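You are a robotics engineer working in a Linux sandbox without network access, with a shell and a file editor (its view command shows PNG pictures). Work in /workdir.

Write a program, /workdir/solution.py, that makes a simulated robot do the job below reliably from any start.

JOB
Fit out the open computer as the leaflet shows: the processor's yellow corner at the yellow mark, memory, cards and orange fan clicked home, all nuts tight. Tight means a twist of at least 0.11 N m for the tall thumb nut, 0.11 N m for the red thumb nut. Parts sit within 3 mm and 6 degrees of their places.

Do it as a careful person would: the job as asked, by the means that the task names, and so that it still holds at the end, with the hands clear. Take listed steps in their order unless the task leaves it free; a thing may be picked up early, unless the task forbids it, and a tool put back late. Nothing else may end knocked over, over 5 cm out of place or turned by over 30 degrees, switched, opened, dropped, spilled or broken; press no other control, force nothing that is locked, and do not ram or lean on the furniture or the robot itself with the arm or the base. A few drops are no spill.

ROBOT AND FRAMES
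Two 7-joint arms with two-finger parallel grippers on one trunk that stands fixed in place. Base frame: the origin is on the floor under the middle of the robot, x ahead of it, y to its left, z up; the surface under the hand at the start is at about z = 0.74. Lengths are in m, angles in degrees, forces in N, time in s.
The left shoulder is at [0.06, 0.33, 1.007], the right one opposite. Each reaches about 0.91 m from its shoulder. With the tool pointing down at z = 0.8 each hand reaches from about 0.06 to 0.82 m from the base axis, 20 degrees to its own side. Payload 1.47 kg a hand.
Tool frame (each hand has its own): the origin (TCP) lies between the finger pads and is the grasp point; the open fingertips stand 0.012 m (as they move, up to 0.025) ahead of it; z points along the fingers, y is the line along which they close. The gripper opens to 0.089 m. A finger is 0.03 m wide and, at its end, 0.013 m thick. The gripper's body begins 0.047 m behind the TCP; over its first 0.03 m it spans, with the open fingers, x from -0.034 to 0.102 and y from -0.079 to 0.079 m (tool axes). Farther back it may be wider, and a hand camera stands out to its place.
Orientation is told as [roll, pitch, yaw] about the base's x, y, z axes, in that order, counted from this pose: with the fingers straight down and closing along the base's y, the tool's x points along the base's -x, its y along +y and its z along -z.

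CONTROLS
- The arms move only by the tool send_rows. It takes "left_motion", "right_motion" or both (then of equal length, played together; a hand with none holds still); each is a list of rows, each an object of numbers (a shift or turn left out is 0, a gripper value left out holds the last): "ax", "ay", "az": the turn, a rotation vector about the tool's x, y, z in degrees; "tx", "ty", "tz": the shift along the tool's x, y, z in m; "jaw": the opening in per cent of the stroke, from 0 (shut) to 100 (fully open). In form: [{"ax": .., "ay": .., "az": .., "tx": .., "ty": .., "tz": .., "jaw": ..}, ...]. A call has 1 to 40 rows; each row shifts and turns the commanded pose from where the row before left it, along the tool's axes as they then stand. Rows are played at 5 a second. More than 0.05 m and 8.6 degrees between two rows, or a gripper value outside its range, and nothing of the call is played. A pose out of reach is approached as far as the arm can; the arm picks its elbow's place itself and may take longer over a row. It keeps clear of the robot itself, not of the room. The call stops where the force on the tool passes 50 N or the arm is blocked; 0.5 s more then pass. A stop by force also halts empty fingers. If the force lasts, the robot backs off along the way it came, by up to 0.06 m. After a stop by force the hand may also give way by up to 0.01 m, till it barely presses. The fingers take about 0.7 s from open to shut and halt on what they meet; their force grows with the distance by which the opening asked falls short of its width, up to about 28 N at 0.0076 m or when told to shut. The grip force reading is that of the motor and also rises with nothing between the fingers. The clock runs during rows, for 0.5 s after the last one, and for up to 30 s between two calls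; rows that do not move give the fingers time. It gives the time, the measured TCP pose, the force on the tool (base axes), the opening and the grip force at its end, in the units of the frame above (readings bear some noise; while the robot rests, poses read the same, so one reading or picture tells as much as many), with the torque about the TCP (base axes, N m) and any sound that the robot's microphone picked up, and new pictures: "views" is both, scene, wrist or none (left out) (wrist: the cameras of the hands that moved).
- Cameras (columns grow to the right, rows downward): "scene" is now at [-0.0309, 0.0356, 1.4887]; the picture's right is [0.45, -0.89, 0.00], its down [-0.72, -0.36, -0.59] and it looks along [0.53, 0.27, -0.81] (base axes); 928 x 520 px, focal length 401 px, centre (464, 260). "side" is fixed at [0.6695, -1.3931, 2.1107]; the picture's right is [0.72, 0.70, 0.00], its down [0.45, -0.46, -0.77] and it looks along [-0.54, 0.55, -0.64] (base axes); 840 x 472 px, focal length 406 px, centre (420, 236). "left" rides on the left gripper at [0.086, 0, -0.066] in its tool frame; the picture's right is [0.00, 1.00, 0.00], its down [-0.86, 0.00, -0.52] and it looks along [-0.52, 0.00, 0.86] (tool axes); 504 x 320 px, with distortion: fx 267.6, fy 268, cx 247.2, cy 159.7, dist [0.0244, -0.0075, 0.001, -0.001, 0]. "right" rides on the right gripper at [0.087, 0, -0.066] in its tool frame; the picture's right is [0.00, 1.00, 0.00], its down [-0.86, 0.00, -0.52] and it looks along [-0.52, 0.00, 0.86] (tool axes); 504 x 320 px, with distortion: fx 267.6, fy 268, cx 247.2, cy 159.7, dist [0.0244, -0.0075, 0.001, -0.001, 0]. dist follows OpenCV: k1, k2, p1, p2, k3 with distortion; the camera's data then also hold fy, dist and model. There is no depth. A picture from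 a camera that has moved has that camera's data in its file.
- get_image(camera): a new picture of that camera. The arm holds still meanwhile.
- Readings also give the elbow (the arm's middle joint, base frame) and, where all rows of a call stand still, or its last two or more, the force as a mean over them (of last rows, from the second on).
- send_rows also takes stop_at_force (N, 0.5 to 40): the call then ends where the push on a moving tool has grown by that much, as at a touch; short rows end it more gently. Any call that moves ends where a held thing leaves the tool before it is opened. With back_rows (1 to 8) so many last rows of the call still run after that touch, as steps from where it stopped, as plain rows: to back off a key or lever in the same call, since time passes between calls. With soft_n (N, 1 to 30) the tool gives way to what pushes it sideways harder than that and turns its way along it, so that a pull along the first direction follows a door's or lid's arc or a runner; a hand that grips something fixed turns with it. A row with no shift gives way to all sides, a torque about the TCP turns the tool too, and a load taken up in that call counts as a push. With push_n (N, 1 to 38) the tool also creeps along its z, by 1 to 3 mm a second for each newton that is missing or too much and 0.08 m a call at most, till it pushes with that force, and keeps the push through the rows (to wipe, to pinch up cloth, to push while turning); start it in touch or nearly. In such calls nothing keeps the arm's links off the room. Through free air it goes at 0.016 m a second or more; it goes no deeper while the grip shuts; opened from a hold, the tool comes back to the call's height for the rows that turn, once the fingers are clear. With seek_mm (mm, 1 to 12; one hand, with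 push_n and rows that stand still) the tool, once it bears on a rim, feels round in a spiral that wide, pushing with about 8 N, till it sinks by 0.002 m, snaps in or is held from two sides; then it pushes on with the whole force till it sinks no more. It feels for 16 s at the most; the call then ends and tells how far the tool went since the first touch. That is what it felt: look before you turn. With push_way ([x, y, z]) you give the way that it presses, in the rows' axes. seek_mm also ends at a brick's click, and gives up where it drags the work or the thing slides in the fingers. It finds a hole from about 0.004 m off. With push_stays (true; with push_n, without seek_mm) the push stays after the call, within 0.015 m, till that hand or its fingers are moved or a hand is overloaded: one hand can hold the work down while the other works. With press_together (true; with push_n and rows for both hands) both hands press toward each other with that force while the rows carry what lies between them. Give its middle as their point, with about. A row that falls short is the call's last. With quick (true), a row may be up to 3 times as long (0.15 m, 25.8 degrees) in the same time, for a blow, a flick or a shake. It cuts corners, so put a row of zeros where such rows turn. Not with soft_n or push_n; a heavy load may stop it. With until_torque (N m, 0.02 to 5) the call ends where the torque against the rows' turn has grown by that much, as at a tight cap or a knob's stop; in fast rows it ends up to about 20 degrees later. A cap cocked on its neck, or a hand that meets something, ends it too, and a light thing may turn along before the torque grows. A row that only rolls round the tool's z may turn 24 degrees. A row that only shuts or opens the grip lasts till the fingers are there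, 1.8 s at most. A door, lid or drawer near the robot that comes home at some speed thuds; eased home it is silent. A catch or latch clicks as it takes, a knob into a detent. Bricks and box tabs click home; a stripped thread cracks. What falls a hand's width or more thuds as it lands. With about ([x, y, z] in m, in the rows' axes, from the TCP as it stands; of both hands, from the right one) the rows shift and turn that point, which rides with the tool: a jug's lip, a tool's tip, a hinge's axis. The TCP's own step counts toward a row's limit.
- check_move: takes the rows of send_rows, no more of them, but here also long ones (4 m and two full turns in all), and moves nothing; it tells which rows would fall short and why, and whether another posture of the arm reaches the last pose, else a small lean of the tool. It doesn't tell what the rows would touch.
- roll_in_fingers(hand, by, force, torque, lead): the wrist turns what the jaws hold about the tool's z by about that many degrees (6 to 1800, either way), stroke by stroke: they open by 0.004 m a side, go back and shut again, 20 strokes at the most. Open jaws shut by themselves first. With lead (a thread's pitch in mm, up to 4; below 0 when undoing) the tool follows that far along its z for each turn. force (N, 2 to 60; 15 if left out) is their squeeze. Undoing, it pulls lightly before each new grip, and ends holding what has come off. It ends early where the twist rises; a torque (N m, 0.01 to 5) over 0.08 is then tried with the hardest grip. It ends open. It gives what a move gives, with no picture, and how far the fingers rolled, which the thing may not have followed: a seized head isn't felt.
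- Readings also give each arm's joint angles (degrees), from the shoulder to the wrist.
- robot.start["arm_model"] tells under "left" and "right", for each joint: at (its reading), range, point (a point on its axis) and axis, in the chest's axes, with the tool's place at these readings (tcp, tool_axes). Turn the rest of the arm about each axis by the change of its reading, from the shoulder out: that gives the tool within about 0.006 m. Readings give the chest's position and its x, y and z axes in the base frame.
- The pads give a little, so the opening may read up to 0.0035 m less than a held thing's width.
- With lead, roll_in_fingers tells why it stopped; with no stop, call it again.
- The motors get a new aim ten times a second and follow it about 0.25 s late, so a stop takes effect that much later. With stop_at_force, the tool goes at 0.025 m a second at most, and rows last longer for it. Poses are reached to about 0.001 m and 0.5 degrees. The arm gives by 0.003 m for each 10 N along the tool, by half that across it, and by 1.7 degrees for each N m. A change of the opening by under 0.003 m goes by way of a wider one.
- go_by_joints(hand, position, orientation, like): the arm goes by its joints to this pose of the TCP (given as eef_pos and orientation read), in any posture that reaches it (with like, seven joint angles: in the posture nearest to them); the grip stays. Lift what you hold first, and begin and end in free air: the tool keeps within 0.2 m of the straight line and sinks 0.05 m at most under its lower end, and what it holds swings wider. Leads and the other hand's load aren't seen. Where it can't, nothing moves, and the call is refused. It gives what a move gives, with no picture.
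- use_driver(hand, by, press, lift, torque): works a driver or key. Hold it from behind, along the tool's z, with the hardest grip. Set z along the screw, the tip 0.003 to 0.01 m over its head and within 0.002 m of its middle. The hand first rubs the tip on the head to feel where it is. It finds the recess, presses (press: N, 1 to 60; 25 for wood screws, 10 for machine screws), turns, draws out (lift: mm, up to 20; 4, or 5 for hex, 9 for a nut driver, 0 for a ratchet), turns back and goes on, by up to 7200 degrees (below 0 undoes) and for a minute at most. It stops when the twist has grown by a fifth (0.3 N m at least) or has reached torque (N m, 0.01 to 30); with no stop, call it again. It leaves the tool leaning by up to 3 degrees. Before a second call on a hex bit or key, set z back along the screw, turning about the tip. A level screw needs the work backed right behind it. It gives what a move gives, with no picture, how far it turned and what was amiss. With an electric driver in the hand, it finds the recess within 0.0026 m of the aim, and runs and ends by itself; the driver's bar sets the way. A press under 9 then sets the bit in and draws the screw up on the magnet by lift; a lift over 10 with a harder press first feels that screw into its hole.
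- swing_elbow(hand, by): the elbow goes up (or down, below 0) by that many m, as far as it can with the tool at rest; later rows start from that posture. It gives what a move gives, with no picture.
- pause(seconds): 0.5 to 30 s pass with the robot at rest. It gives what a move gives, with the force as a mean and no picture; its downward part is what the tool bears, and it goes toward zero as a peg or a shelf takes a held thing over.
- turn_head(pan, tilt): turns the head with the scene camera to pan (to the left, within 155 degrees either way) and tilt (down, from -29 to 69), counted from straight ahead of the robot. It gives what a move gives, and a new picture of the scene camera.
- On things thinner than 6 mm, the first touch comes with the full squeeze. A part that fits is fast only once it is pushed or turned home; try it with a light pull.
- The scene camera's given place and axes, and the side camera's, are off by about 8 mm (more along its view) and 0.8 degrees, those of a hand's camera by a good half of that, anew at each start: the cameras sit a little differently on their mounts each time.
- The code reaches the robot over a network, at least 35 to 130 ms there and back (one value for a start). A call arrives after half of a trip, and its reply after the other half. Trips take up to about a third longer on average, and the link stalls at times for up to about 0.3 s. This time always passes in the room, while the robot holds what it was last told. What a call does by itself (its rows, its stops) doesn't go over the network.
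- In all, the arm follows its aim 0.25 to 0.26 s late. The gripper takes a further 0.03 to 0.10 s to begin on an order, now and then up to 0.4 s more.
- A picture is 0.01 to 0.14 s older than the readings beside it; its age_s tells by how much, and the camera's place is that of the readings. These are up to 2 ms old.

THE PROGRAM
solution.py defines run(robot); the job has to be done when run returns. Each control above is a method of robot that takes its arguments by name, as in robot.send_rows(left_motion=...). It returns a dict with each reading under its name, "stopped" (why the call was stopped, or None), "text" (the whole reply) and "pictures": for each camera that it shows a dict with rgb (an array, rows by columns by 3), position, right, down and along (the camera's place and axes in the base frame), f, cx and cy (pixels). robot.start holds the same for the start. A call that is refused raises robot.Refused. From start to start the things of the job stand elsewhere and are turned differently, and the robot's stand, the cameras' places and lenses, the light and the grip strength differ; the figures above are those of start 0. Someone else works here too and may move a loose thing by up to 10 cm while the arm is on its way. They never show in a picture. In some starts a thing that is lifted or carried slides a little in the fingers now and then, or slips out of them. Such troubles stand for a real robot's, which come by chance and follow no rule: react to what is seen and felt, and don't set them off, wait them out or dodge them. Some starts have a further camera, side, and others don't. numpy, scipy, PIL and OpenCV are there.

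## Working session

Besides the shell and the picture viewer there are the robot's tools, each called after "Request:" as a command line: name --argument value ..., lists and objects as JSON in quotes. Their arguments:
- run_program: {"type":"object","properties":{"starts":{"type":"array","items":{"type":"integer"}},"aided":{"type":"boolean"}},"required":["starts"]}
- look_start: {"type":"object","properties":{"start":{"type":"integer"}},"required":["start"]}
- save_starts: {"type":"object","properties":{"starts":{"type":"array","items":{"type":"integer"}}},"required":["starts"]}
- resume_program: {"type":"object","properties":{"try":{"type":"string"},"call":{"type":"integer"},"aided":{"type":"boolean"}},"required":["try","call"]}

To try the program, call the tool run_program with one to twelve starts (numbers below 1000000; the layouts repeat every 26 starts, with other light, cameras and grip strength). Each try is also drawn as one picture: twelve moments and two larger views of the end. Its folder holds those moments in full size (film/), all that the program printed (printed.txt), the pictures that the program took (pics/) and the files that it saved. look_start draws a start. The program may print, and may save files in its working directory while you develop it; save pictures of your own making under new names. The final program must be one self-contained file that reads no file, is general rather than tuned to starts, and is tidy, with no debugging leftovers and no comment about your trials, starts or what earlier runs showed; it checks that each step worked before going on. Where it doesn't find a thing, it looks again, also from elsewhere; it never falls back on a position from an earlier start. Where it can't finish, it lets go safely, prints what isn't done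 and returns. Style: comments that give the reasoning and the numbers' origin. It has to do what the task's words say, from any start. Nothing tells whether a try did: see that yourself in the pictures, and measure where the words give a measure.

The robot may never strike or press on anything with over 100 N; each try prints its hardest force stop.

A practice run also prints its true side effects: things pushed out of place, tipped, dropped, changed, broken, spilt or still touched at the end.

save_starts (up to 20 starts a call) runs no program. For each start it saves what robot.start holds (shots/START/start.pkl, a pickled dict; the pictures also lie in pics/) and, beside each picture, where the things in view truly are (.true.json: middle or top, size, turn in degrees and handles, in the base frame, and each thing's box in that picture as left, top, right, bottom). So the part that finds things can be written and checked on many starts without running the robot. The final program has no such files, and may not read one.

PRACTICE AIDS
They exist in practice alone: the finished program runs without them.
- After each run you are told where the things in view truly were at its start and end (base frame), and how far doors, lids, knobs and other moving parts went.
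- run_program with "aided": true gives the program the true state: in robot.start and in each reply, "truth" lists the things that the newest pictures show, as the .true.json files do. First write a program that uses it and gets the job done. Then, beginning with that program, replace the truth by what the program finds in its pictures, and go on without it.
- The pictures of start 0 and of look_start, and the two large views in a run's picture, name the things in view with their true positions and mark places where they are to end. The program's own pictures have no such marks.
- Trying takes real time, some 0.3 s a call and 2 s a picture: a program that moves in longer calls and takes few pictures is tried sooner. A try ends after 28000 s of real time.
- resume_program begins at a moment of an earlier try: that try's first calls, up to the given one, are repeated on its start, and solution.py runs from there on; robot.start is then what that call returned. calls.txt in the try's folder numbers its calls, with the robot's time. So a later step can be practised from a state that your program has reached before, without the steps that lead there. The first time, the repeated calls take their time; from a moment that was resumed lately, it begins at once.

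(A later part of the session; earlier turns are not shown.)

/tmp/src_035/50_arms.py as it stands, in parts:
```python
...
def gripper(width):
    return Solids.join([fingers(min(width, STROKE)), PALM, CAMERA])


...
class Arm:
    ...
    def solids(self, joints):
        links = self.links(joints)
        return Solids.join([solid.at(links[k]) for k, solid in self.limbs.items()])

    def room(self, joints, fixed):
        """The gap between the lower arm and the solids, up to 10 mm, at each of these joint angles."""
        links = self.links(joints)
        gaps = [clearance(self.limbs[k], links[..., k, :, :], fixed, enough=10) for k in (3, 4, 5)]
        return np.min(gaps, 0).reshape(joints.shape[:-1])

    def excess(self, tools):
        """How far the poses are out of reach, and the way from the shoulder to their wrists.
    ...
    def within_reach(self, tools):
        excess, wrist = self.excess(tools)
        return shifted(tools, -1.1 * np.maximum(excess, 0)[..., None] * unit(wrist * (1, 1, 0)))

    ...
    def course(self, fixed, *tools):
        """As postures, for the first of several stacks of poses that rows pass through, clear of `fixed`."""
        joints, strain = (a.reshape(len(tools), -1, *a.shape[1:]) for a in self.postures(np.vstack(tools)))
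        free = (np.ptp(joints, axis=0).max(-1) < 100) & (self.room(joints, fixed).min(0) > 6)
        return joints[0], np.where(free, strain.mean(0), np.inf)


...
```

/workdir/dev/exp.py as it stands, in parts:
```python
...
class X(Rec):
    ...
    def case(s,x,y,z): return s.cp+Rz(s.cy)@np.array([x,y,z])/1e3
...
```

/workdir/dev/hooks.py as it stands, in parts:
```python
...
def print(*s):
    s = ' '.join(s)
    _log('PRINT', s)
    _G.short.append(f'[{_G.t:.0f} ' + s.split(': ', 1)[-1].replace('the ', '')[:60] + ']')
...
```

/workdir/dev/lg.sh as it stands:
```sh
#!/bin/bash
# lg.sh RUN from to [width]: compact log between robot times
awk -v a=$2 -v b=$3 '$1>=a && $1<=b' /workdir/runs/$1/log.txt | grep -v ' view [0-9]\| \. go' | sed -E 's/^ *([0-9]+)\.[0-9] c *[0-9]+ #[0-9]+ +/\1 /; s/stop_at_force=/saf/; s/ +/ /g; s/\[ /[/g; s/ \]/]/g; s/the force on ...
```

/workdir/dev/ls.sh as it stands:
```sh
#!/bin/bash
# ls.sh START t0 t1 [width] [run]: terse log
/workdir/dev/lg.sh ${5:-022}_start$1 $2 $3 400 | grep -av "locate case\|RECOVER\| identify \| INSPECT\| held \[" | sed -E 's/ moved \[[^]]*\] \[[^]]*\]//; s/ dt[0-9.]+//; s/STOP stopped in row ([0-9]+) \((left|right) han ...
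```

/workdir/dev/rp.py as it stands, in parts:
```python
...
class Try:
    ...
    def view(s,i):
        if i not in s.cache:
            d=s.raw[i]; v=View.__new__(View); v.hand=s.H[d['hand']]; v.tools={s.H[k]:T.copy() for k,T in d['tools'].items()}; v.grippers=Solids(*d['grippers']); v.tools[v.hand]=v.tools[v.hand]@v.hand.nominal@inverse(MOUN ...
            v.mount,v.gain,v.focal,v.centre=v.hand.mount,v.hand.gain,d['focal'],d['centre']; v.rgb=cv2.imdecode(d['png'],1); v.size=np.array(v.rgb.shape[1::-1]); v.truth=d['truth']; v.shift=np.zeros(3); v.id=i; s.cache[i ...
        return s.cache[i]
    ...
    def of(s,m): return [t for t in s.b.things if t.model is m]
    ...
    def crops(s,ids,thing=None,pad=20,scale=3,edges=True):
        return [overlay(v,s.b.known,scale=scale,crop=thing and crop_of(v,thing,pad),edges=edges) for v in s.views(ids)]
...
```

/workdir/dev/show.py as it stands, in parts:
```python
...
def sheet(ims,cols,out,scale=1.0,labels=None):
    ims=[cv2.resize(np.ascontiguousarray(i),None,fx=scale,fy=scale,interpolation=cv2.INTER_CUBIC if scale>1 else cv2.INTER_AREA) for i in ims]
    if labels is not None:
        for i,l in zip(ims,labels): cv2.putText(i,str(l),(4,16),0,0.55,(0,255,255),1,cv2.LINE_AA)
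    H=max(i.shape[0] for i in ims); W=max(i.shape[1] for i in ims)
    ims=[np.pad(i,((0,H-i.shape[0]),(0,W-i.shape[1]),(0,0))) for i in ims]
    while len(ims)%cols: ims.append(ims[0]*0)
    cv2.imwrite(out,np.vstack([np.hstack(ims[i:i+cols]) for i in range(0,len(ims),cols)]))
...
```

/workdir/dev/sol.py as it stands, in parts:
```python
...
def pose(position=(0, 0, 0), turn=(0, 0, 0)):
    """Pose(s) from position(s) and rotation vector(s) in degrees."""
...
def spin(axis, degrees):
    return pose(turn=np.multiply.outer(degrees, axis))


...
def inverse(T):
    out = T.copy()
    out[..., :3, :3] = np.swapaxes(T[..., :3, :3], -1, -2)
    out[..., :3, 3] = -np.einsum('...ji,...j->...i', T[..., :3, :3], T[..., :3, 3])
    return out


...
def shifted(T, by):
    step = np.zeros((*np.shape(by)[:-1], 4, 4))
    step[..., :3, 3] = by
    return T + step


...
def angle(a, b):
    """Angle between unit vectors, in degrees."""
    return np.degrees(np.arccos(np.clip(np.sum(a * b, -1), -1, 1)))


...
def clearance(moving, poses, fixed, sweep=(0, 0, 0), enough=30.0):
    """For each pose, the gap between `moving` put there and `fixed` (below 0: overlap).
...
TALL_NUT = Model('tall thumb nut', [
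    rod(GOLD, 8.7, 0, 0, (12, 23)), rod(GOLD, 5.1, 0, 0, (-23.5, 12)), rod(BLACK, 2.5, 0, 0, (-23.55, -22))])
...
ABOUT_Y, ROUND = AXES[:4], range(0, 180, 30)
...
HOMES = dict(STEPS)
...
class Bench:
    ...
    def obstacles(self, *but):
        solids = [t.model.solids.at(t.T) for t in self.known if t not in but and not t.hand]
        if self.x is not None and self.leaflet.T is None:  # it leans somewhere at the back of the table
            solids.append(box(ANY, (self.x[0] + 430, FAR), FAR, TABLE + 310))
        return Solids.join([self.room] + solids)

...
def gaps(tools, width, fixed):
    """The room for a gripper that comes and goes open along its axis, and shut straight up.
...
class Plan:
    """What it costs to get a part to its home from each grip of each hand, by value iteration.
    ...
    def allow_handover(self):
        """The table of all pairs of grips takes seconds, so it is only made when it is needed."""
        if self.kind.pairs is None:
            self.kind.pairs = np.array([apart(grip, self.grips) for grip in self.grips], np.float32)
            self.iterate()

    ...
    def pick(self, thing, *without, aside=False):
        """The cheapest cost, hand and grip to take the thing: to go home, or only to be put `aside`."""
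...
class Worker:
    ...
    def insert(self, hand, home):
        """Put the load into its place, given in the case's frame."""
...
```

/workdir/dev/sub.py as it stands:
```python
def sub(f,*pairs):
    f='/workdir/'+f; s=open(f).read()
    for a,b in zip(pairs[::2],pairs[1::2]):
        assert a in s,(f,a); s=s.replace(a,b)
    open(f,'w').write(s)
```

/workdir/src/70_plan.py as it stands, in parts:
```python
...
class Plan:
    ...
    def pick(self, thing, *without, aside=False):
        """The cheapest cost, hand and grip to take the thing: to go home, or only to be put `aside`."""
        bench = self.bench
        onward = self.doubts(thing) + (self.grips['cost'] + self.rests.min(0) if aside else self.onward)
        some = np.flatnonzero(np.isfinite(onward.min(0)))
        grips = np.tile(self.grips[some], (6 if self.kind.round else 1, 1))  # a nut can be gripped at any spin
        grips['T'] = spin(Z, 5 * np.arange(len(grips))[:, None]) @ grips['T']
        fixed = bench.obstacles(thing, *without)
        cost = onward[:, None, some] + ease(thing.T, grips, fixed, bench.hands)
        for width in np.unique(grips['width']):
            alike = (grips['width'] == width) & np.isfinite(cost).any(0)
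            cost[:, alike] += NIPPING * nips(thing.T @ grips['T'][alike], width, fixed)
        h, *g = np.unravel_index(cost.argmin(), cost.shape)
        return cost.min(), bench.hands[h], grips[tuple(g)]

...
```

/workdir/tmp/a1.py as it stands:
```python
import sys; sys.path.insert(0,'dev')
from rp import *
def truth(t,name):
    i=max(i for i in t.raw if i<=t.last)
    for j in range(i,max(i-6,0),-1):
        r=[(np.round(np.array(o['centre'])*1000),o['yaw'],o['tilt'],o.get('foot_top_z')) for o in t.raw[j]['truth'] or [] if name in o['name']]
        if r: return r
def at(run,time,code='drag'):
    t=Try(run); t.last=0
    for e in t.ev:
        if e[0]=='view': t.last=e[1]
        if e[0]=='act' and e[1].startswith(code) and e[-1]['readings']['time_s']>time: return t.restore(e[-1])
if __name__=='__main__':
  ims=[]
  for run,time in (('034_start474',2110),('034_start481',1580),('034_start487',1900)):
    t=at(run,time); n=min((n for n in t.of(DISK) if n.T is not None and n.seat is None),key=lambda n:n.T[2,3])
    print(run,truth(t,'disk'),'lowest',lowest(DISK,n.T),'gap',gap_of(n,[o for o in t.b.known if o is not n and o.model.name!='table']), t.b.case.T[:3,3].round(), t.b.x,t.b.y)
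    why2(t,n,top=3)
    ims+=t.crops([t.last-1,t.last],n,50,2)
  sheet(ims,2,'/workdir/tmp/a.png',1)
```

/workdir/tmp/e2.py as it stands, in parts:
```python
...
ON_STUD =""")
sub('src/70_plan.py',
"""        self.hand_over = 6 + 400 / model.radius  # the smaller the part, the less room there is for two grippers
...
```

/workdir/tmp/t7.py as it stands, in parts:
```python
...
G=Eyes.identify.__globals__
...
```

```bash
cd /workdir && dev/ls.sh 501 575 690 170 035 | grep -av "search\|view" | head -40; echo; dev/ls.sh 501 1335 1360 170 035 | grep -av "search\|view" | head; echo; dev/ls.sh 501 1440 1600 150 035 | grep -av "search\|view\|locate" | head -60
```

```text
588 . ro l by=900 torque=0.16 -> [521 290 825] [0 0 -175] F [0 0 0] w27 fingers rolled: 900 | strokes: 7
591 l 7 [0 0 -62] saf16 -> [519 290 890] [0 0 -175] F [-1 0 0] w27 
591 locate_nut tall thumb nut [73] met 56 56 52 53 44 of 34 at [521 291 792] yaw -86 tilt 0
591 screwed False
591 ===== tall thumb nut
617 measure tall thumb nut [74, 75, 76] met 87 88 87 88 87 88 88 88 88 of 36 at [896 82 763] yaw -135 tilt 0
617 inspected tall thumb nut True at [896 82 763] yaw -135 tilt 0
622 measure tall thumb nut [77, 78, 79] met 91 91 91 91 91 88 88 88 89 of 39 at [896 82 763] yaw 45 tilt 0
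622 inspected tall thumb nut True at [896 82 763] yaw 45 tilt 0
622 DRAG
622 PRINT tall thumb nut: the fingers cannot get at the tall thumb nut
627 measure tall thumb nut [80, 81, 82] met 92 91 83 88 92 91 88 88 86 of 30 at [896 82 763] yaw 46 tilt 0
627 inspected tall thumb nut True at [896 82 763] yaw 46 tilt 0
627 DRAG
627 PRINT tall thumb nut: the fingers cannot get at the tall thumb nut
632 measure tall thumb nut [83, 84, 85] met 89 88 90 88 86 88 88 88 89 of 39 at [896 82 763] yaw 46 tilt 0
632 inspected tall thumb nut True at [896 82 763] yaw 46 tilt 0
632 DRAG
632 PRINT tall thumb nut: the fingers cannot get at the tall thumb nut
638 measure tall thumb nut [86, 87, 88] met 89 91 89 91 88 86 88 88 86 of 30 at [896 82 763] yaw 46 tilt 0
638 inspected tall thumb nut True at [896 82 763] yaw 46 tilt 0
638 TALL:L60
638 grip [0 0 0 0 0 0 -19 11 20] 17.4
640 l 1 [33] -> [822 83 929] [0 30 -179] F [0 0 0] w32 
643 locate tall thumb nut [89] met 89 94 94 93 of 68 at [896 82 763] yaw 46 tilt 0
651 l 17 [0 0 167] saf4 -> [837 67 806] [0 59 -164] F [0 0 0] w32 
651 locate tall thumb nut [89, 90] met 89 96 96 96 of 112 at [895 82 763] yaw 46 tilt 0
656 l 18 [0 0 44] saf4 -> [875 76 782] [0 59 -164] F [0 0 -1] w32 
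657 l 1 [0] -> [875 75 783] [0 59 -164] F [0 0 0] w18 
659 l 5 [0 0 -40] saf16 -> [841 66 802] [0 59 -164] F [0 0 0] w18 
664 l 11 [90 0 -52] saf16 -> [841 66 906] [0 59 -164] F [0 0 0] w18 
664 V60
672 l 11 [-90 0 52] saf4 -> [602 27 804] [0 60 -150] F [0 0 0] w18 
675 l 17 [-21 0 12] saf4 -> [602 27 783] [0 60 -150] F [0 1 0] w18 row17 touch
676 l 1 [34] -> [602 27 783] [0 60 -150] F [0 -1 0] w34 
679 l 10 [0 0 -45] saf8 -> [566 7 806] [0 60 -150] F [0 0 0] w34 
686 l 17 [0 0 -169] saf16 -> [442 -65 888] [0 60 -150] F [0 0 0] w34 

1337 l 1 [75] -> [434 336 886] [0 0 -85] F [0 0 0] w75 
1341 l 4 [0 0 37] saf4 -> [400 -59 842] [0 0 -94] F [0 0 0] w75 
1346 l 18 [0 0 45] saf4 -> [400 -58 798] [0 0 -95] F [0 0 0] w75 
1347 l 1 [0] -> [400 -58 798] [0 0 -95] F [0 0 0] w60 
1353 l 13 [0 0 -124] saf16 -> [401 -56 924] [0 0 -95] F [0 0 0] w60 
1353 I0
1355 PRINT case fan: the case fan slipped out of the fingers

1442 measure case fan [184, 185, 186] met 76 76 76 76 18 14 76 77 77 of 278 at [519 27 752] yaw 106 tilt 90
1442 inspected case fan True at [519 27 752] yaw 106 tilt 90
1442 CASE:L0
1442 grip [0 1 0 -1 0 0 11 0 0] 59.0
1446 l 1 [75] -> [521 26 882] [0 0 0] F [0 0 0] w75 
1452 l 8 [0 0 72] saf4 -> [518 27 808] [0 0 94] F [0 0 0] w75 
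1458 l 23 [0 0 55] saf4 -> [518 27 757] [0 0 94] F [0 0 1] w75 row23 touch
1460 l 1 [0] -> [519 26 761] [0 0 94] F [0 0 5] w60 
1465 l 13 [0 0 -128] saf16 -> [518 27 884] [0 0 94] F [0 0 0] w60 
1465 V0
1479 l 11 [0 0 104] saf4 -> [444 -11 781] [0 0 30] F [0 0 0] w60 
1483 l 17 [0 0 25] saf4 -> [445 -12 762] [0 0 30] F [1 -1 0] w60 row16 touch
1484 l 1 [76] -> [445 -12 762] [0 0 30] F [0 0 0] w75 
1487 l 10 [0 0 -45] saf8 -> [445 -11 807] [0 0 30] F [0 0 0] w75 
1490 l 8 [0 0 -73] saf16 -> [445 -12 880] [0 0 30] F [0 0 0] w75 
1499 measure case fan [189, 190, 191] met 73 70 73 70 14 11 82 82 82 of 305 at [446 -11 752] yaw -66 tilt 90
1499 inspected case fan True at [446 -11 752] yaw -66 tilt 90
1499 CASE:L0
1499 grip [0 -1 0 1 0 0 -11 0 0] 59.0
1502 l 1 [75] -> [445 -15 883] [0 0 -90] F [0 0 0] w75 
1510 l 8 [0 0 72] saf4 -> [446 -12 809] [0 0 120] F [0 0 0] w75 
1515 l 23 [0 0 55] saf4 -> [445 -11 759] [0 0 120] F [1 0 0] w72 row23 touch
1517 l 1 [0] -> [445 -14 760] [0 0 119] F [-2 0 9] w59 
1523 l 13 [0 0 -125] saf16 -> [445 -11 881] [0 0 119] F [0 0 0] w59 
1523 V0
1545 l 11 [0 0 104] saf4 -> [444 -13 779] [0 0 30] F [0 0 0] w59 
1548 l 17 [0 0 25] saf4 -> [444 -12 761] [0 0 30] F [0 0 0] w59 row15 touch
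1549 l 1 [75] -> [444 -12 761] [0 0 30] F [0 0 0] w75 
1552 l 10 [0 0 -45] saf8 -> [444 -12 806] [0 0 30] F [0 0 0] w75 
1555 l 8 [0 0 -74] saf16 -> [443 -13 881] [0 0 30] F [0 0 0] w75 
1564 measure case fan [194, 195, 196] met 68 67 67 66 16 15 75 76 76 of 332 at [444 -12 752] yaw -113 tilt 90
1564 inspected case fan True at [444 -12 752] yaw -113 tilt 90
1564 CASE:L60
1564 grip [0 1 0 0 0 0 -13 0 18] 59.0
1567 l 1 [75] -> [445 -12 884] [0 0 -120] F [0 0 1] w74 
1567 PRINT case fan: there is no free way for the arm
1567 CASE:L45
1567 grip [0 -1 0 0 0 0 -23 0 17] 59.0
1570 l 1 [75] -> [445 -12 884] [0 0 -120] F [0 0 0] w74 
1580 l 13 [0 0 124] saf4 -> [402 -37 807] [0 -44 30] F [0 0 0] w74 
1585 l 19 [0 0 45] saf4 -> [429 -21 775] [0 -44 30] F [0 0 0] w74 
1587 l 1 [0] -> [429 -21 775] [0 -44 30] F [-1 0 0] w60 
1592 l 13 [-87 0 -87] saf16 -> [428 -21 900] [0 -44 30] F [0 0 0] w60 
1592 I45
```

```bash
cd /workdir && cat > tmp/b4.py <<'E'
import sys; sys.path.insert(0,'dev'); sys.path.insert(0,'tmp')
from a1 import *
for time,code in ((620,'drag'),(626,'drag'),(636,'tall')):
    t=at('035_start501',time,code); b=t.b
    n=max((n for n in t.of(TALL_NUT) if n.T is not None),key=lambda n:n.T[0,3])
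    p=Plan(b,TALL_NUT,HOMES[TALL_NUT]); p.allow_handover(); print(time,n.T[:3,3].round(1),'pick',p.pick(n)[0], 'leaflet',b.leaflet.T[:3,3].round(1),b.x.round(),b.y.round())
    onward=p.onward; some=np.flatnonzero(np.isfinite(onward.min(0)))
    grips=np.tile(p.grips[some],(6,1)); grips['T']=spin(Z,5*np.arange(6)[:,None])@grips['T']; G=grips.ravel(); tools=n.T@G['T']; tilt=angle(tools[:,:3,2],-Z)
    ex=np.array([np.maximum(h.arm.excess(tools)[0],h.arm.excess(shifted(tools,35*Z))[0]) for h in b.hands])
    ks=np.flatnonzero((tilt<65)&(ex.min(0)<25)); fixed=b.obstacles(n)
    gp=np.array([gaps(tools[k:k+1],G['width'][k],fixed)[0] for k in ks])
    others=[('room%d'%i,b.room[i:i+1]) for i in range(len(b.room))]+[(o.model.name[:6],o.model.solids.at(o.T)) for o in b.known if o is not n and not o.hand]
    for j in np.argsort(-gp+np.maximum(ex.min(0)[ks],0)/3)[:8]:
        k=ks[j]; T=tools[k:k+1]; T3=T@pose(-3*Z)
        o=sorted((round(float(clearance(gripper(G['width'][k]+6),T3,s,-150*T[:,:3,2],8)[0]),1),nm) for nm,s in others)[:2]
        st=[float(h.arm.course(fixed,T,*[h.arm.within_reach(e) for e in (shifted(T,120*Z),T@pose(-150*Z))])[1].min()) for h in b.hands]
        print('  tilt %.0f'%tilt[k],'dir',T[0,:3,2].round(2),'ex',ex[:,k].round(),'gap %.1f'%gp[j],o,'strain',np.round(st,1))
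ims=t.crops([t.last-2,t.last-1,t.last],n,110,2)
sheet(ims,3,'/workdir/tmp/a.png',1)
E
python3 tmp/b4.py;  sed -n '/^class Arm/,/^class Hand/p' src/50_arms.py
```

```text
620 [896.3  82.4 763.5] pick inf leaflet [733.6 346.3 740. ] [346. 938.] [-162.  758.]
  tilt 60 dir [ 0.78  0.37 -0.5 ] ex [15. 34.] gap 8.0 [(8.0, 'case'), (8.0, 'case f')] strain [inf inf]
  tilt 60 dir [ 0.81  0.3  -0.5 ] ex [ 4. 34.] gap 0.2 [(5.0, 'leafle'), (8.0, 'case')] strain [inf inf]
  tilt 60 dir [ 0.84  0.23 -0.5 ] ex [-6. 35.] gap -3.0 [(-3.0, 'leafle'), (8.0, 'case')] strain [0.7 inf]
  tilt 60 dir [ 0.78  0.37 -0.5 ] ex [22. 44.] gap 2.6 [(8.0, 'case'), (8.0, 'case f')] strain [inf inf]
  tilt 60 dir [ 0.81  0.3  -0.5 ] ex [11. 44.] gap -2.0 [(1.5, 'leafle'), (8.0, 'case')] strain [inf inf]
  tilt 60 dir [ 0.84  0.23 -0.5 ] ex [ 3. 45.] gap -5.7 [(-5.7, 'leafle'), (-3.0, 'room0')] strain [inf inf]
  tilt 60 dir [ 0.84  0.23 -0.5 ] ex [ 3. 45.] gap -5.7 [(-5.7, 'leafle'), (8.0, 'case')] strain [inf inf]
  tilt 60 dir [ 0.81  0.3  -0.5 ] ex [11. 44.] gap -3.0 [(-3.0, 'room0'), (-3.0, 'table')] strain [inf inf]
626 [896.2  82.4 763.5] pick inf leaflet [733.6 346.3 740. ] [346. 938.] [-162.  758.]
  tilt 60 dir [ 0.78  0.37 -0.5 ] ex [16. 34.] gap 8.0 [(8.0, 'case'), (8.0, 'case f')] strain [inf inf]
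  tilt 60 dir [ 0.81  0.3  -0.5 ] ex [ 4. 34.] gap 0.3 [(5.1, 'leafle'), (8.0, 'case')] strain [inf inf]
  tilt 60 dir [ 0.83  0.23 -0.5 ] ex [-6. 35.] gap -2.9 [(-2.9, 'leafle'), (8.0, 'case')] strain [0.7 inf]
  tilt 60 dir [ 0.78  0.37 -0.5 ] ex [22. 44.] gap 2.7 [(8.0, 'case'), (8.0, 'case f')] strain [inf inf]
  tilt 60 dir [ 0.81  0.3  -0.5 ] ex [11. 44.] gap -2.0 [(1.6, 'leafle'), (8.0, 'case')] strain [inf inf]
  tilt 60 dir [ 0.83  0.23 -0.5 ] ex [ 3. 45.] gap -5.6 [(-5.6, 'leafle'), (-3.0, 'room0')] strain [inf inf]
  tilt 60 dir [ 0.83  0.23 -0.5 ] ex [ 3. 45.] gap -5.6 [(-5.6, 'leafle'), (8.0, 'case')] strain [inf inf]
  tilt 60 dir [ 0.81  0.3  -0.5 ] ex [11. 44.] gap -3.0 [(-3.0, 'room0'), (-3.0, 'table')] strain [inf inf]
636 [896.2  82.4 763.5] pick 54.27291151072221 leaflet [733.6 346.3 740. ] [346. 938.] [-162.  758.]
  tilt 60 dir [ 0.78  0.38 -0.5 ] ex [16. 34.] gap 8.0 [(8.0, 'case'), (8.0, 'case f')] strain [inf inf]
  tilt 60 dir [ 0.81  0.31 -0.5 ] ex [ 5. 34.] gap 0.9 [(5.6, 'leafle'), (8.0, 'case')] strain [inf inf]
  tilt 60 dir [ 0.83  0.24 -0.5 ] ex [-5. 34.] gap -2.4 [(-2.4, 'leafle'), (8.0, 'case')] strain [0.7 inf]
  tilt 60 dir [ 0.78  0.38 -0.5 ] ex [23. 44.] gap 3.2 [(8.0, 'case'), (8.0, 'case f')] strain [inf inf]
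  tilt 60 dir [ 0.81  0.31 -0.5 ] ex [12. 44.] gap -2.0 [(2.1, 'leafle'), (8.0, 'case')] strain [inf inf]
  tilt 60 dir [ 0.83  0.24 -0.5 ] ex [ 3. 45.] gap -5.1 [(-5.1, 'leafle'), (-3.0, 'room0')] strain [inf inf]
  tilt 60 dir [ 0.83  0.24 -0.5 ] ex [ 3. 45.] gap -5.1 [(-5.1, 'leafle'), (8.0, 'case')] strain [inf inf]
  tilt 60 dir [ 0.81  0.31 -0.5 ] ex [12. 44.] gap -3.0 [(-3.0, 'room0'), (-3.0, 'table')] strain [inf inf]
class Arm:
    """The kinematics of one arm, from the robot's own model of it."""

    def __init__(self, start, name):
        model = start['arm_model'][name]
        chest = frame(*np.array(start['chest axes'])[[2, 1]], 1000 * np.array(start['chest position']))
        self.at, self.limits = np.array(model['at']), np.array(model['range']).T
        self.points = apply(chest, 1000 * np.array(model['point']))
        self.axes = unit(np.array(model['axis']) @ chest[:3, :3].T)
        self.first = chest @ frame(*np.array(model['tool_axes'])[[2, 1]], 1000 * np.array(model['tcp']))
        self.shoulder, elbow, wrist = self.points[[1, 3, 5]]
        self.roll_sign = np.sign(self.axes[6] @ self.first[:3, 2])
        forearm = self.axes[4] * np.sign(self.axes[4] @ (wrist - elbow))
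        outward = np.cross(Z, wrist - self.shoulder) * self.shoulder[1]
        bulge = wrist + 52 * self.axes[5] * np.sign(self.axes[5] @ outward)
        # Upper arm, forearm, its bulge on the outer side and wrist, each by the last joint that moves it.
        self.limbs = {2: limb(self.shoulder, elbow, 60), 3: limb(wrist - 340 * forearm, wrist, 48),
                      4: limb(bulge - 90 * forearm, bulge, 42),
                      5: limb(wrist, self.first[:3, 3] - 247 * self.first[:3, 2], 45)}

    def links(self, joints):
        """How each of the seven links is displaced at these joint angles."""
        steps = pose(self.points) @ pose(turn=(joints - self.at)[..., None] * self.axes) @ pose(-self.points)
        return np.stack(list(itertools.accumulate(np.moveaxis(steps, -3, 0), np.matmul)), -3)

    def tool(self, joints):
        return self.links(joints)[..., 6, :, :] @ self.first

    def solids(self, joints):
        links = self.links(joints)
        return Solids.join([solid.at(links[k]) for k, solid in self.limbs.items()])

    def room(self, joints, fixed):
        """The gap between the lower arm and the solids, up to 10 mm, at each of these joint angles."""
        links = self.links(joints)
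        gaps = [clearance(self.limbs[k], links[..., k, :, :], fixed, enough=10) for k in (3, 4, 5)]
        return np.min(gaps, 0).reshape(joints.shape[:-1])

    def excess(self, tools):
        """How far the poses are out of reach, and the way from the shoulder to their wrists.

        The wrist lies 247 mm behind the TCP and 76 mm off the tool's axis.  The straight arm
        is 649 mm long; 643 leaves the elbow bent by some 15 degrees.
        """
        wrist = tools[..., :3, 3] - 247 * tools[..., :3, 2] - self.shoulder
        along = np.sum(wrist * tools[..., :3, 2], -1)
        return np.hypot(along, norm(np.cross(wrist, tools[..., :3, 2])) - 76) - 643, wrist

    def within_reach(self, tools):
        excess, wrist = self.excess(tools)
        return shifted(tools, -1.1 * np.maximum(excess, 0)[..., None] * unit(wrist * (1, 1, 0)))

    def postures(self, tools):
        """For each pose, joint angles with three places of the elbow, and their strain (inf: none).

        Five joints set the TCP and the tool's axis (damped least squares); the last one rolls it.
        """
        excess, wrist = self.excess(tools)
        joints = np.tile([[-0.8 * swivel, 17, swivel, 92, 0, 69, 0] for swivel in (0, 25, -25)], (len(tools), 1, 1))
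        joints[..., 0] += np.degrees(np.arctan2(wrist[:, 1:2], wrist[:, :1])) * np.sign(self.axes[0, 2])
        goal, free = tools[:, None], np.array([1, 1, 0, 1, 1, 1, 0])[:, None]
        for _ in range(18):
            links = self.links(joints)
            now = links[..., 6:, :, :] @ self.first
            axes = np.einsum('...kij,kj->...ki', links[..., :3, :3], self.axes)
            points = np.einsum('...kij,kj->...ki', links[..., :3, :3], self.points) + links[..., :3, 3]
            levers = now[..., :3, 3] - points, 250 * now[..., :3, 2]
            J = free * np.concatenate([np.cross(axes, arm) for arm in levers], -1)
            miss = goal - now[..., 0, :, :]
            miss = np.concatenate([miss[..., :3, 3], 250 * miss[..., :3, 2]], -1)
            damped = J @ np.swapaxes(J, -1, -2) + 100 * np.eye(7)
            step = np.degrees(np.linalg.solve(damped, J @ miss[..., None])[..., 0])
            joints += step / np.maximum(np.abs(step).max(-1, keepdims=True) / 30, 1)
        roll = inverse(self.tool(joints)) @ goal
        joints[..., 6] = self.roll_sign * np.degrees(np.arctan2(roll[..., 1, 0], roll[..., 0, 0]))
        # Rows need some room in every joint, and a wrist that is neither straight nor folded up.
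        valid = ((norm(miss) < 3) & (excess[:, None] < 1)
                 & (np.abs(joints - self.limits.mean(0)) < np.ptp(self.limits, axis=0) / 2 - 12).all(-1))
        strain = (np.abs(joints[..., 2]) / 100 + np.interp(joints[..., 5], (-20, 5, 30, 115, 140), (9, 2, 0, 0, 9))
                  + np.interp(np.abs(joints[..., 4]), (70, 140), (0, 2))
                  + np.interp(excess, (-33, -8, 0), (0, 0.7, 1.5))[:, None])
        return joints, np.where(valid & (strain < 9), strain, np.inf)

    def course(self, fixed, *tools):
        """As postures, for the first of several stacks of poses that rows pass through, clear of `fixed`."""
        joints, strain = (a.reshape(len(tools), -1, *a.shape[1:]) for a in self.postures(np.vstack(tools)))
        free = (np.ptp(joints, axis=0).max(-1) < 100) & (self.room(joints, fixed).min(0) > 6)
        return joints[0], np.where(free, strain.mean(0), np.inf)


class Hand:
```

View /workdir/tmp/a.png

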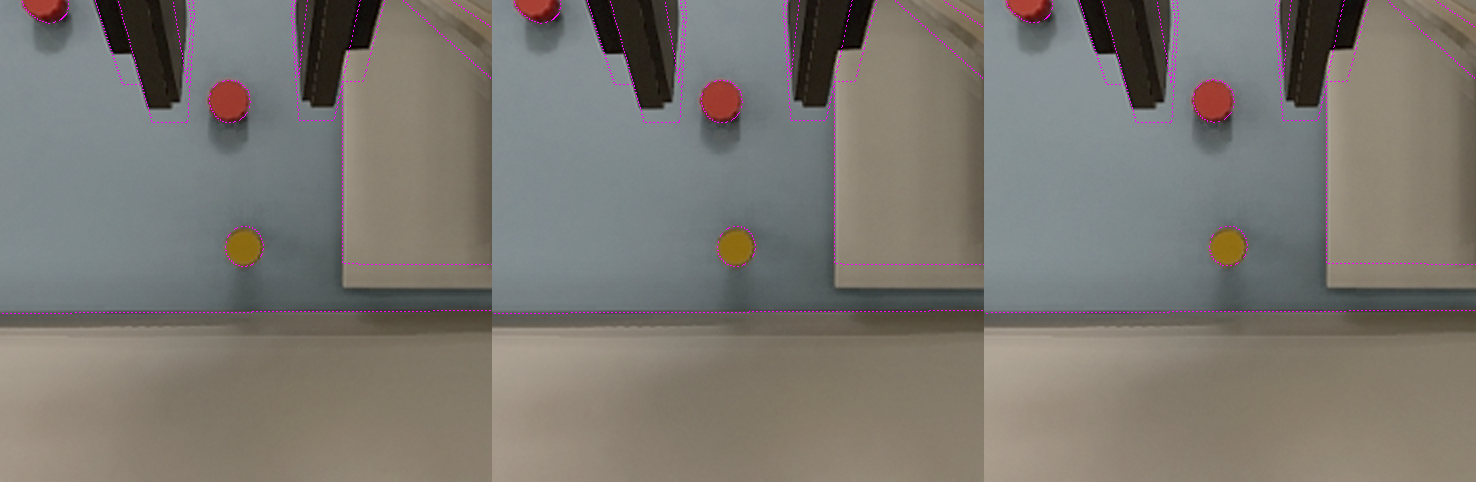

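```bash
cd /workdir && python3 - <<'E'
import sys; sys.path.insert(0,'dev')
from sub import sub
sub('src/70_plan.py', '''        grips = np.tile(self.grips[some], (6 if self.kind.round else 1, 1))  # a nut can be gripped at any spin
        grips['T'] = spin(Z, 5 * np.arange(len(grips))[:, None]) @ grips['T']
''','''        # A nut can be gripped at any spin between the listed ones; where it is hard to get at, every degree counts.
        spins = np.arange(0, ROUND.step if self.kind.round else 1, 1 if thing.stuck else 5)
        grips = np.tile(self.grips[some], (len(spins), 1))
        grips['T'] = spin(Z, spins[:, None]) @ grips['T']
''')
E
dev/build.sh; grep -n "stuck" src/*.py | cut -c1-160
cat > tmp/b5.py <<'E'
import sys,time; sys.path.insert(0,'dev'); sys.path.insert(0,'tmp')
from a1 import *
import time as tm
t=at('035_start501',620,'drag'); b=t.b
n=max((n for n in t.of(TALL_NUT) if n.T is not None),key=lambda n:n.T[0,3])
p=Plan(b,TALL_NUT,HOMES[TALL_NUT]); p.allow_handover()
for s in (0,1):
    n.stuck=s; c=tm.process_time(); print(s,p.pick(n)[0],round(tm.process_time()-c,1))
ims=[]
for run,time in (('035_start500',1115),('035_start507',1215),('035_start504',1400),('035_start506',1110),('035_start509',1390)):
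    t=at(run,time,'i'); b=t.b; h=next(h for h in b.hands if h.load); th=h.load
    home=b.case.T@HOMES[th.model]
    print(run,th.model.name,'gap card', [round(float(clearance(th.model.solids,shifted(home,z*Z),b.obstacles(th))[0]),1) for z in range(10,90,10)],'gripper',[round(float(clearance(gripper(h.width),shifted(home@inverse(th.T),z*Z),b.obstacles(th))[0]),1) for z in range(10,90,10)])
    ims+=[cv2.resize(t.view(i).rgb[...,::-1].copy(),None,fx=0.9,fy=0.9) for i in range(t.last+1,t.last+5)]
sheet(ims,4,'/workdir/tmp/a.png',1)
E
python3 tmp/b5.py; sed -n '/^NETWORK/,/^CASE_FAN/p' src/20_models.py; dev/ls.sh 506 1105 1126 150 035 | grep -av "search\|view"; dev/ls.sh 509 1385 1660 150 035 | grep -av "search\|view" | grep -a "touch\|PRINT\|push_n\|snap"
```

```text
src/30_views.py:15:        self.stuck = 0  # how often no good grip has been found since it was last in a hand
src/50_arms.py:163:        thing.hand, thing.T, thing.seat, thing.fast, thing.views, thing.stuck = self, T, None, False, [], 0
src/62_eyes.py:280:            share = best_fit(thing, views, bench.known, options + [(stuck, LOOSE / 4, 1) for stuck in T @ STUCK])
src/70_plan.py:139:        spins = np.arange(0, ROUND.step if self.kind.round else 1, 1 if thing.stuck else 5)
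src/80_work.py:272:        cost += 60 / norm(ways) + 2 * thing.stuck * RANDOM.random(len(cost))  # each try is bolder than the last
src/80_work.py:357:            thing.stuck += 1
src/80_work.py:358:            if thing.stuck > MISHAPS:
src/80_work.py:360:            return self.drag(thing, plan) if thing.stuck > 1 else self.eyes.inspect(thing)  # first a second look
0 inf 0.0
1 49.2167686046478 0.2
035_start500 graphics card gap card [2.3, 2.3, 2.3, 2.3, 2.3, 2.3, 2.3, 7.8] gripper [16.2, 16.2, 16.2, 19.9, 24.9, 30.0, 30.0, 30.0]
035_start507 graphics card gap card [2.3, 2.3, 2.3, 2.3, 2.3, 2.3, 2.3, 7.8] gripper [16.5, 16.5, 19.1, 24.1, 30.0, 30.0, 30.0, 30.0]
035_start504 graphics card gap card [2.3, 2.3, 2.3, 2.3, 2.3, 2.3, 2.3, 7.8] gripper [14.8, 16.4, 16.4, 16.4, 22.9, 29.5, 30.0, 30.0]
035_start506 network card gap card [2.6, 2.6, 2.6, 2.6, 2.6, 2.6, 2.6, 7.8] gripper [24.6, 24.6, 24.6, 24.6, 24.5, 24.5, 24.5, 30.0]
035_start509 network card gap card [2.6, 2.6, 2.6, 2.6, 2.6, 2.6, 2.6, 7.8] gripper [26.6, 26.6, 26.6, 26.6, 26.6, 26.6, 26.5, 30.0]
NETWORK = Model('network card', [
    box(GREEN, (-35.5, 36.5), (4.8, 6.4), (-24.6, 28)), box(GOLD, (2, 23.2), (4.8, 6.4), (-32, -24.6)),
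    box(METAL, (-36.5, -35.5), (-8.7, 8), (-24.6, 32)), box(DARK, (-1.9, 24), (-1.6, 4.8), (-2.4, 23.3)),
    box(METAL, (-35.5, -17.7), (-7.8, 4.8), (-12.3, 1.2))])
CASE_FAN = Model('case fan', [box(BLACK, 12.2, 29.5, 29.6), rod(METAL, 11.5, (-12.4, 12.4), 0, 0)])
1106 locate network card [126] met 70 69 67 of 410 at [530 605 783] yaw -94 tilt 0
1108 l 4 [0 0 34] saf4 -> [531 602 852] [0 0 -94] F [0 0 0] w24 
1108 locate network card [126, 127] met 72 70 72 of 490 at [530 605 783] yaw -94 tilt 0
1113 l 18 [0 0 44] saf4 -> [531 603 809] [0 0 -94] F [0 0 0] w24 
1114 l 1 [0] -> [531 603 809] [0 0 -94] F [0 0 0] w7 
1119 l 12 [0 0 -111] saf16 -> [531 602 920] [0 0 -94] F [0 0 0] w8 
1119 I0
1125 l 9 [-1 -1 86] saf4 -> [414 431 865] [0 0 -95] F [0 0 0] w8 row7 touch
1125 PRINT network card: the network card met something above its place
1402 l 1 [0 0 8] saf4 -> [339 363 829] [0 0 -87] F [0 0 0] w8 row1 touch
1402 PRINT network card: the network card met something above its place
1436 l 16 [-1 0 17] saf4 -> [339 366 829] [0 3 -87] F [0 0 0] w8 row14 touch
1438 l 8 soft_n=2 push_n=15 -> [341 365 829] [0 2 -87] F [0 0 13] w8 
1455 l 3 seek_mm=4 push_n=15 -> [343 360 828] [-1 2 -85] F [-4 3 7] w8 went: [0.0029, -0.0066, -0.0002]
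1455 PRINT network card: the network card did not go in
1496 l 16 [-2 0 17] saf4 -> [340 361 828] [0 9 -87] F [0 0 0] w8 row13 touch
1498 l 8 soft_n=2 push_n=15 -> [339 363 825] [0 9 -87] F [-2 0 14] w8 heard: snap
1500 l 6 soft_n=1 push_n=3 -> [339 362 825] [0 9 -87] F [1 1 2] w8 
1613 r 9 [21 0 83] saf4 -> [383 296 859] [0 -15 92] F [0 0 -1] w14 row7 touch
1613 PRINT graphics card: the graphics card met something above its place
1652 r 1 [1 0 7] saf4 -> [385 295 831] [0 -14 92] F [0 0 -2] w14 row1 touch
1652 PRINT graphics card: the graphics card met something above its place
```

View /workdir/tmp/a.png

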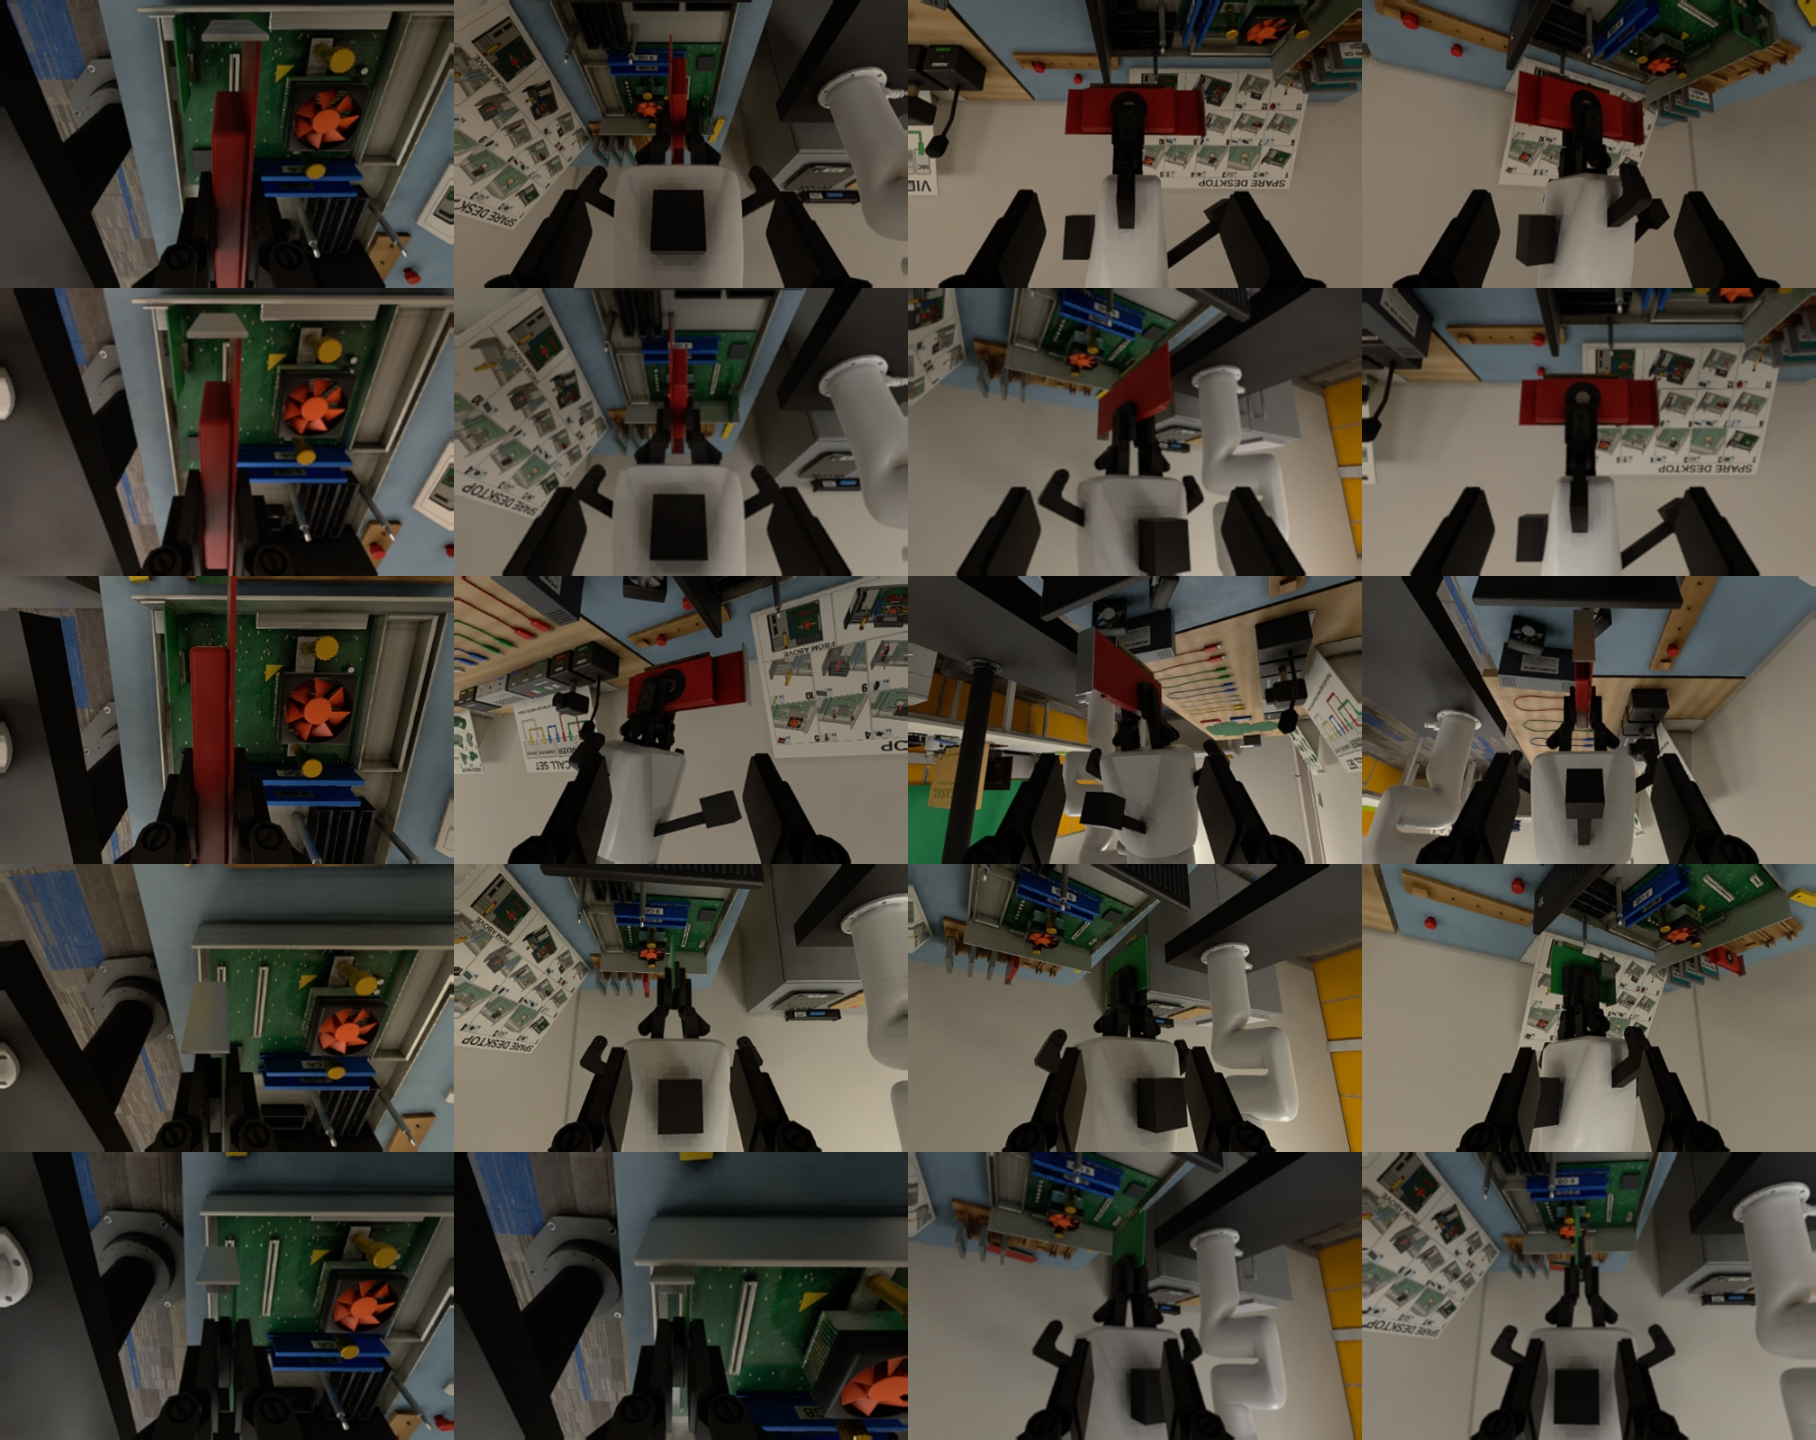

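```bash
cd /workdir && (timeout 200 python3 dev/fake.py 6 2>&1 | tail -3 | cut -c1-300) & (cd /workdir; timeout 200 python3 dev/fake.py 3 2>&1 | tail -3 | cut -c1-300); wait; cd /workdir; cat dev/sol.py dev/hooks.py > solution.py; cp -r src /tmp/src_036; df -h /workdir | tail -1
```

```text
3 cpu 0 t 0 go 0  EXC   File "/workdir/dev/fake.py", line 31, in world |     d=pickle.load(open(f'/workdir/tmp/w{st}.pkl','rb')); c=d['table'] |                   ~~~~^^^^^^^^^^^^^^^^^^^^^^^^^^^^^^^^ | FileNotFoundError: [Errno 2] No such file or directory: '/workdir/tmp/w3.pkl'
6 cpu 89 t 1607 go 60  proc:L41v30 proc:Li heat:Li tall:Li tall:L15v15 tall:Li oran:Li memo:Li memo:L15i15 netw:Li grap:Li case:Li case:Li disk:Li disk:Li disk:Li clam:Li red:Ri red:L15v15 red:Li powe:Li
/dev/vda        252G  9.8G   72G  12% /
```

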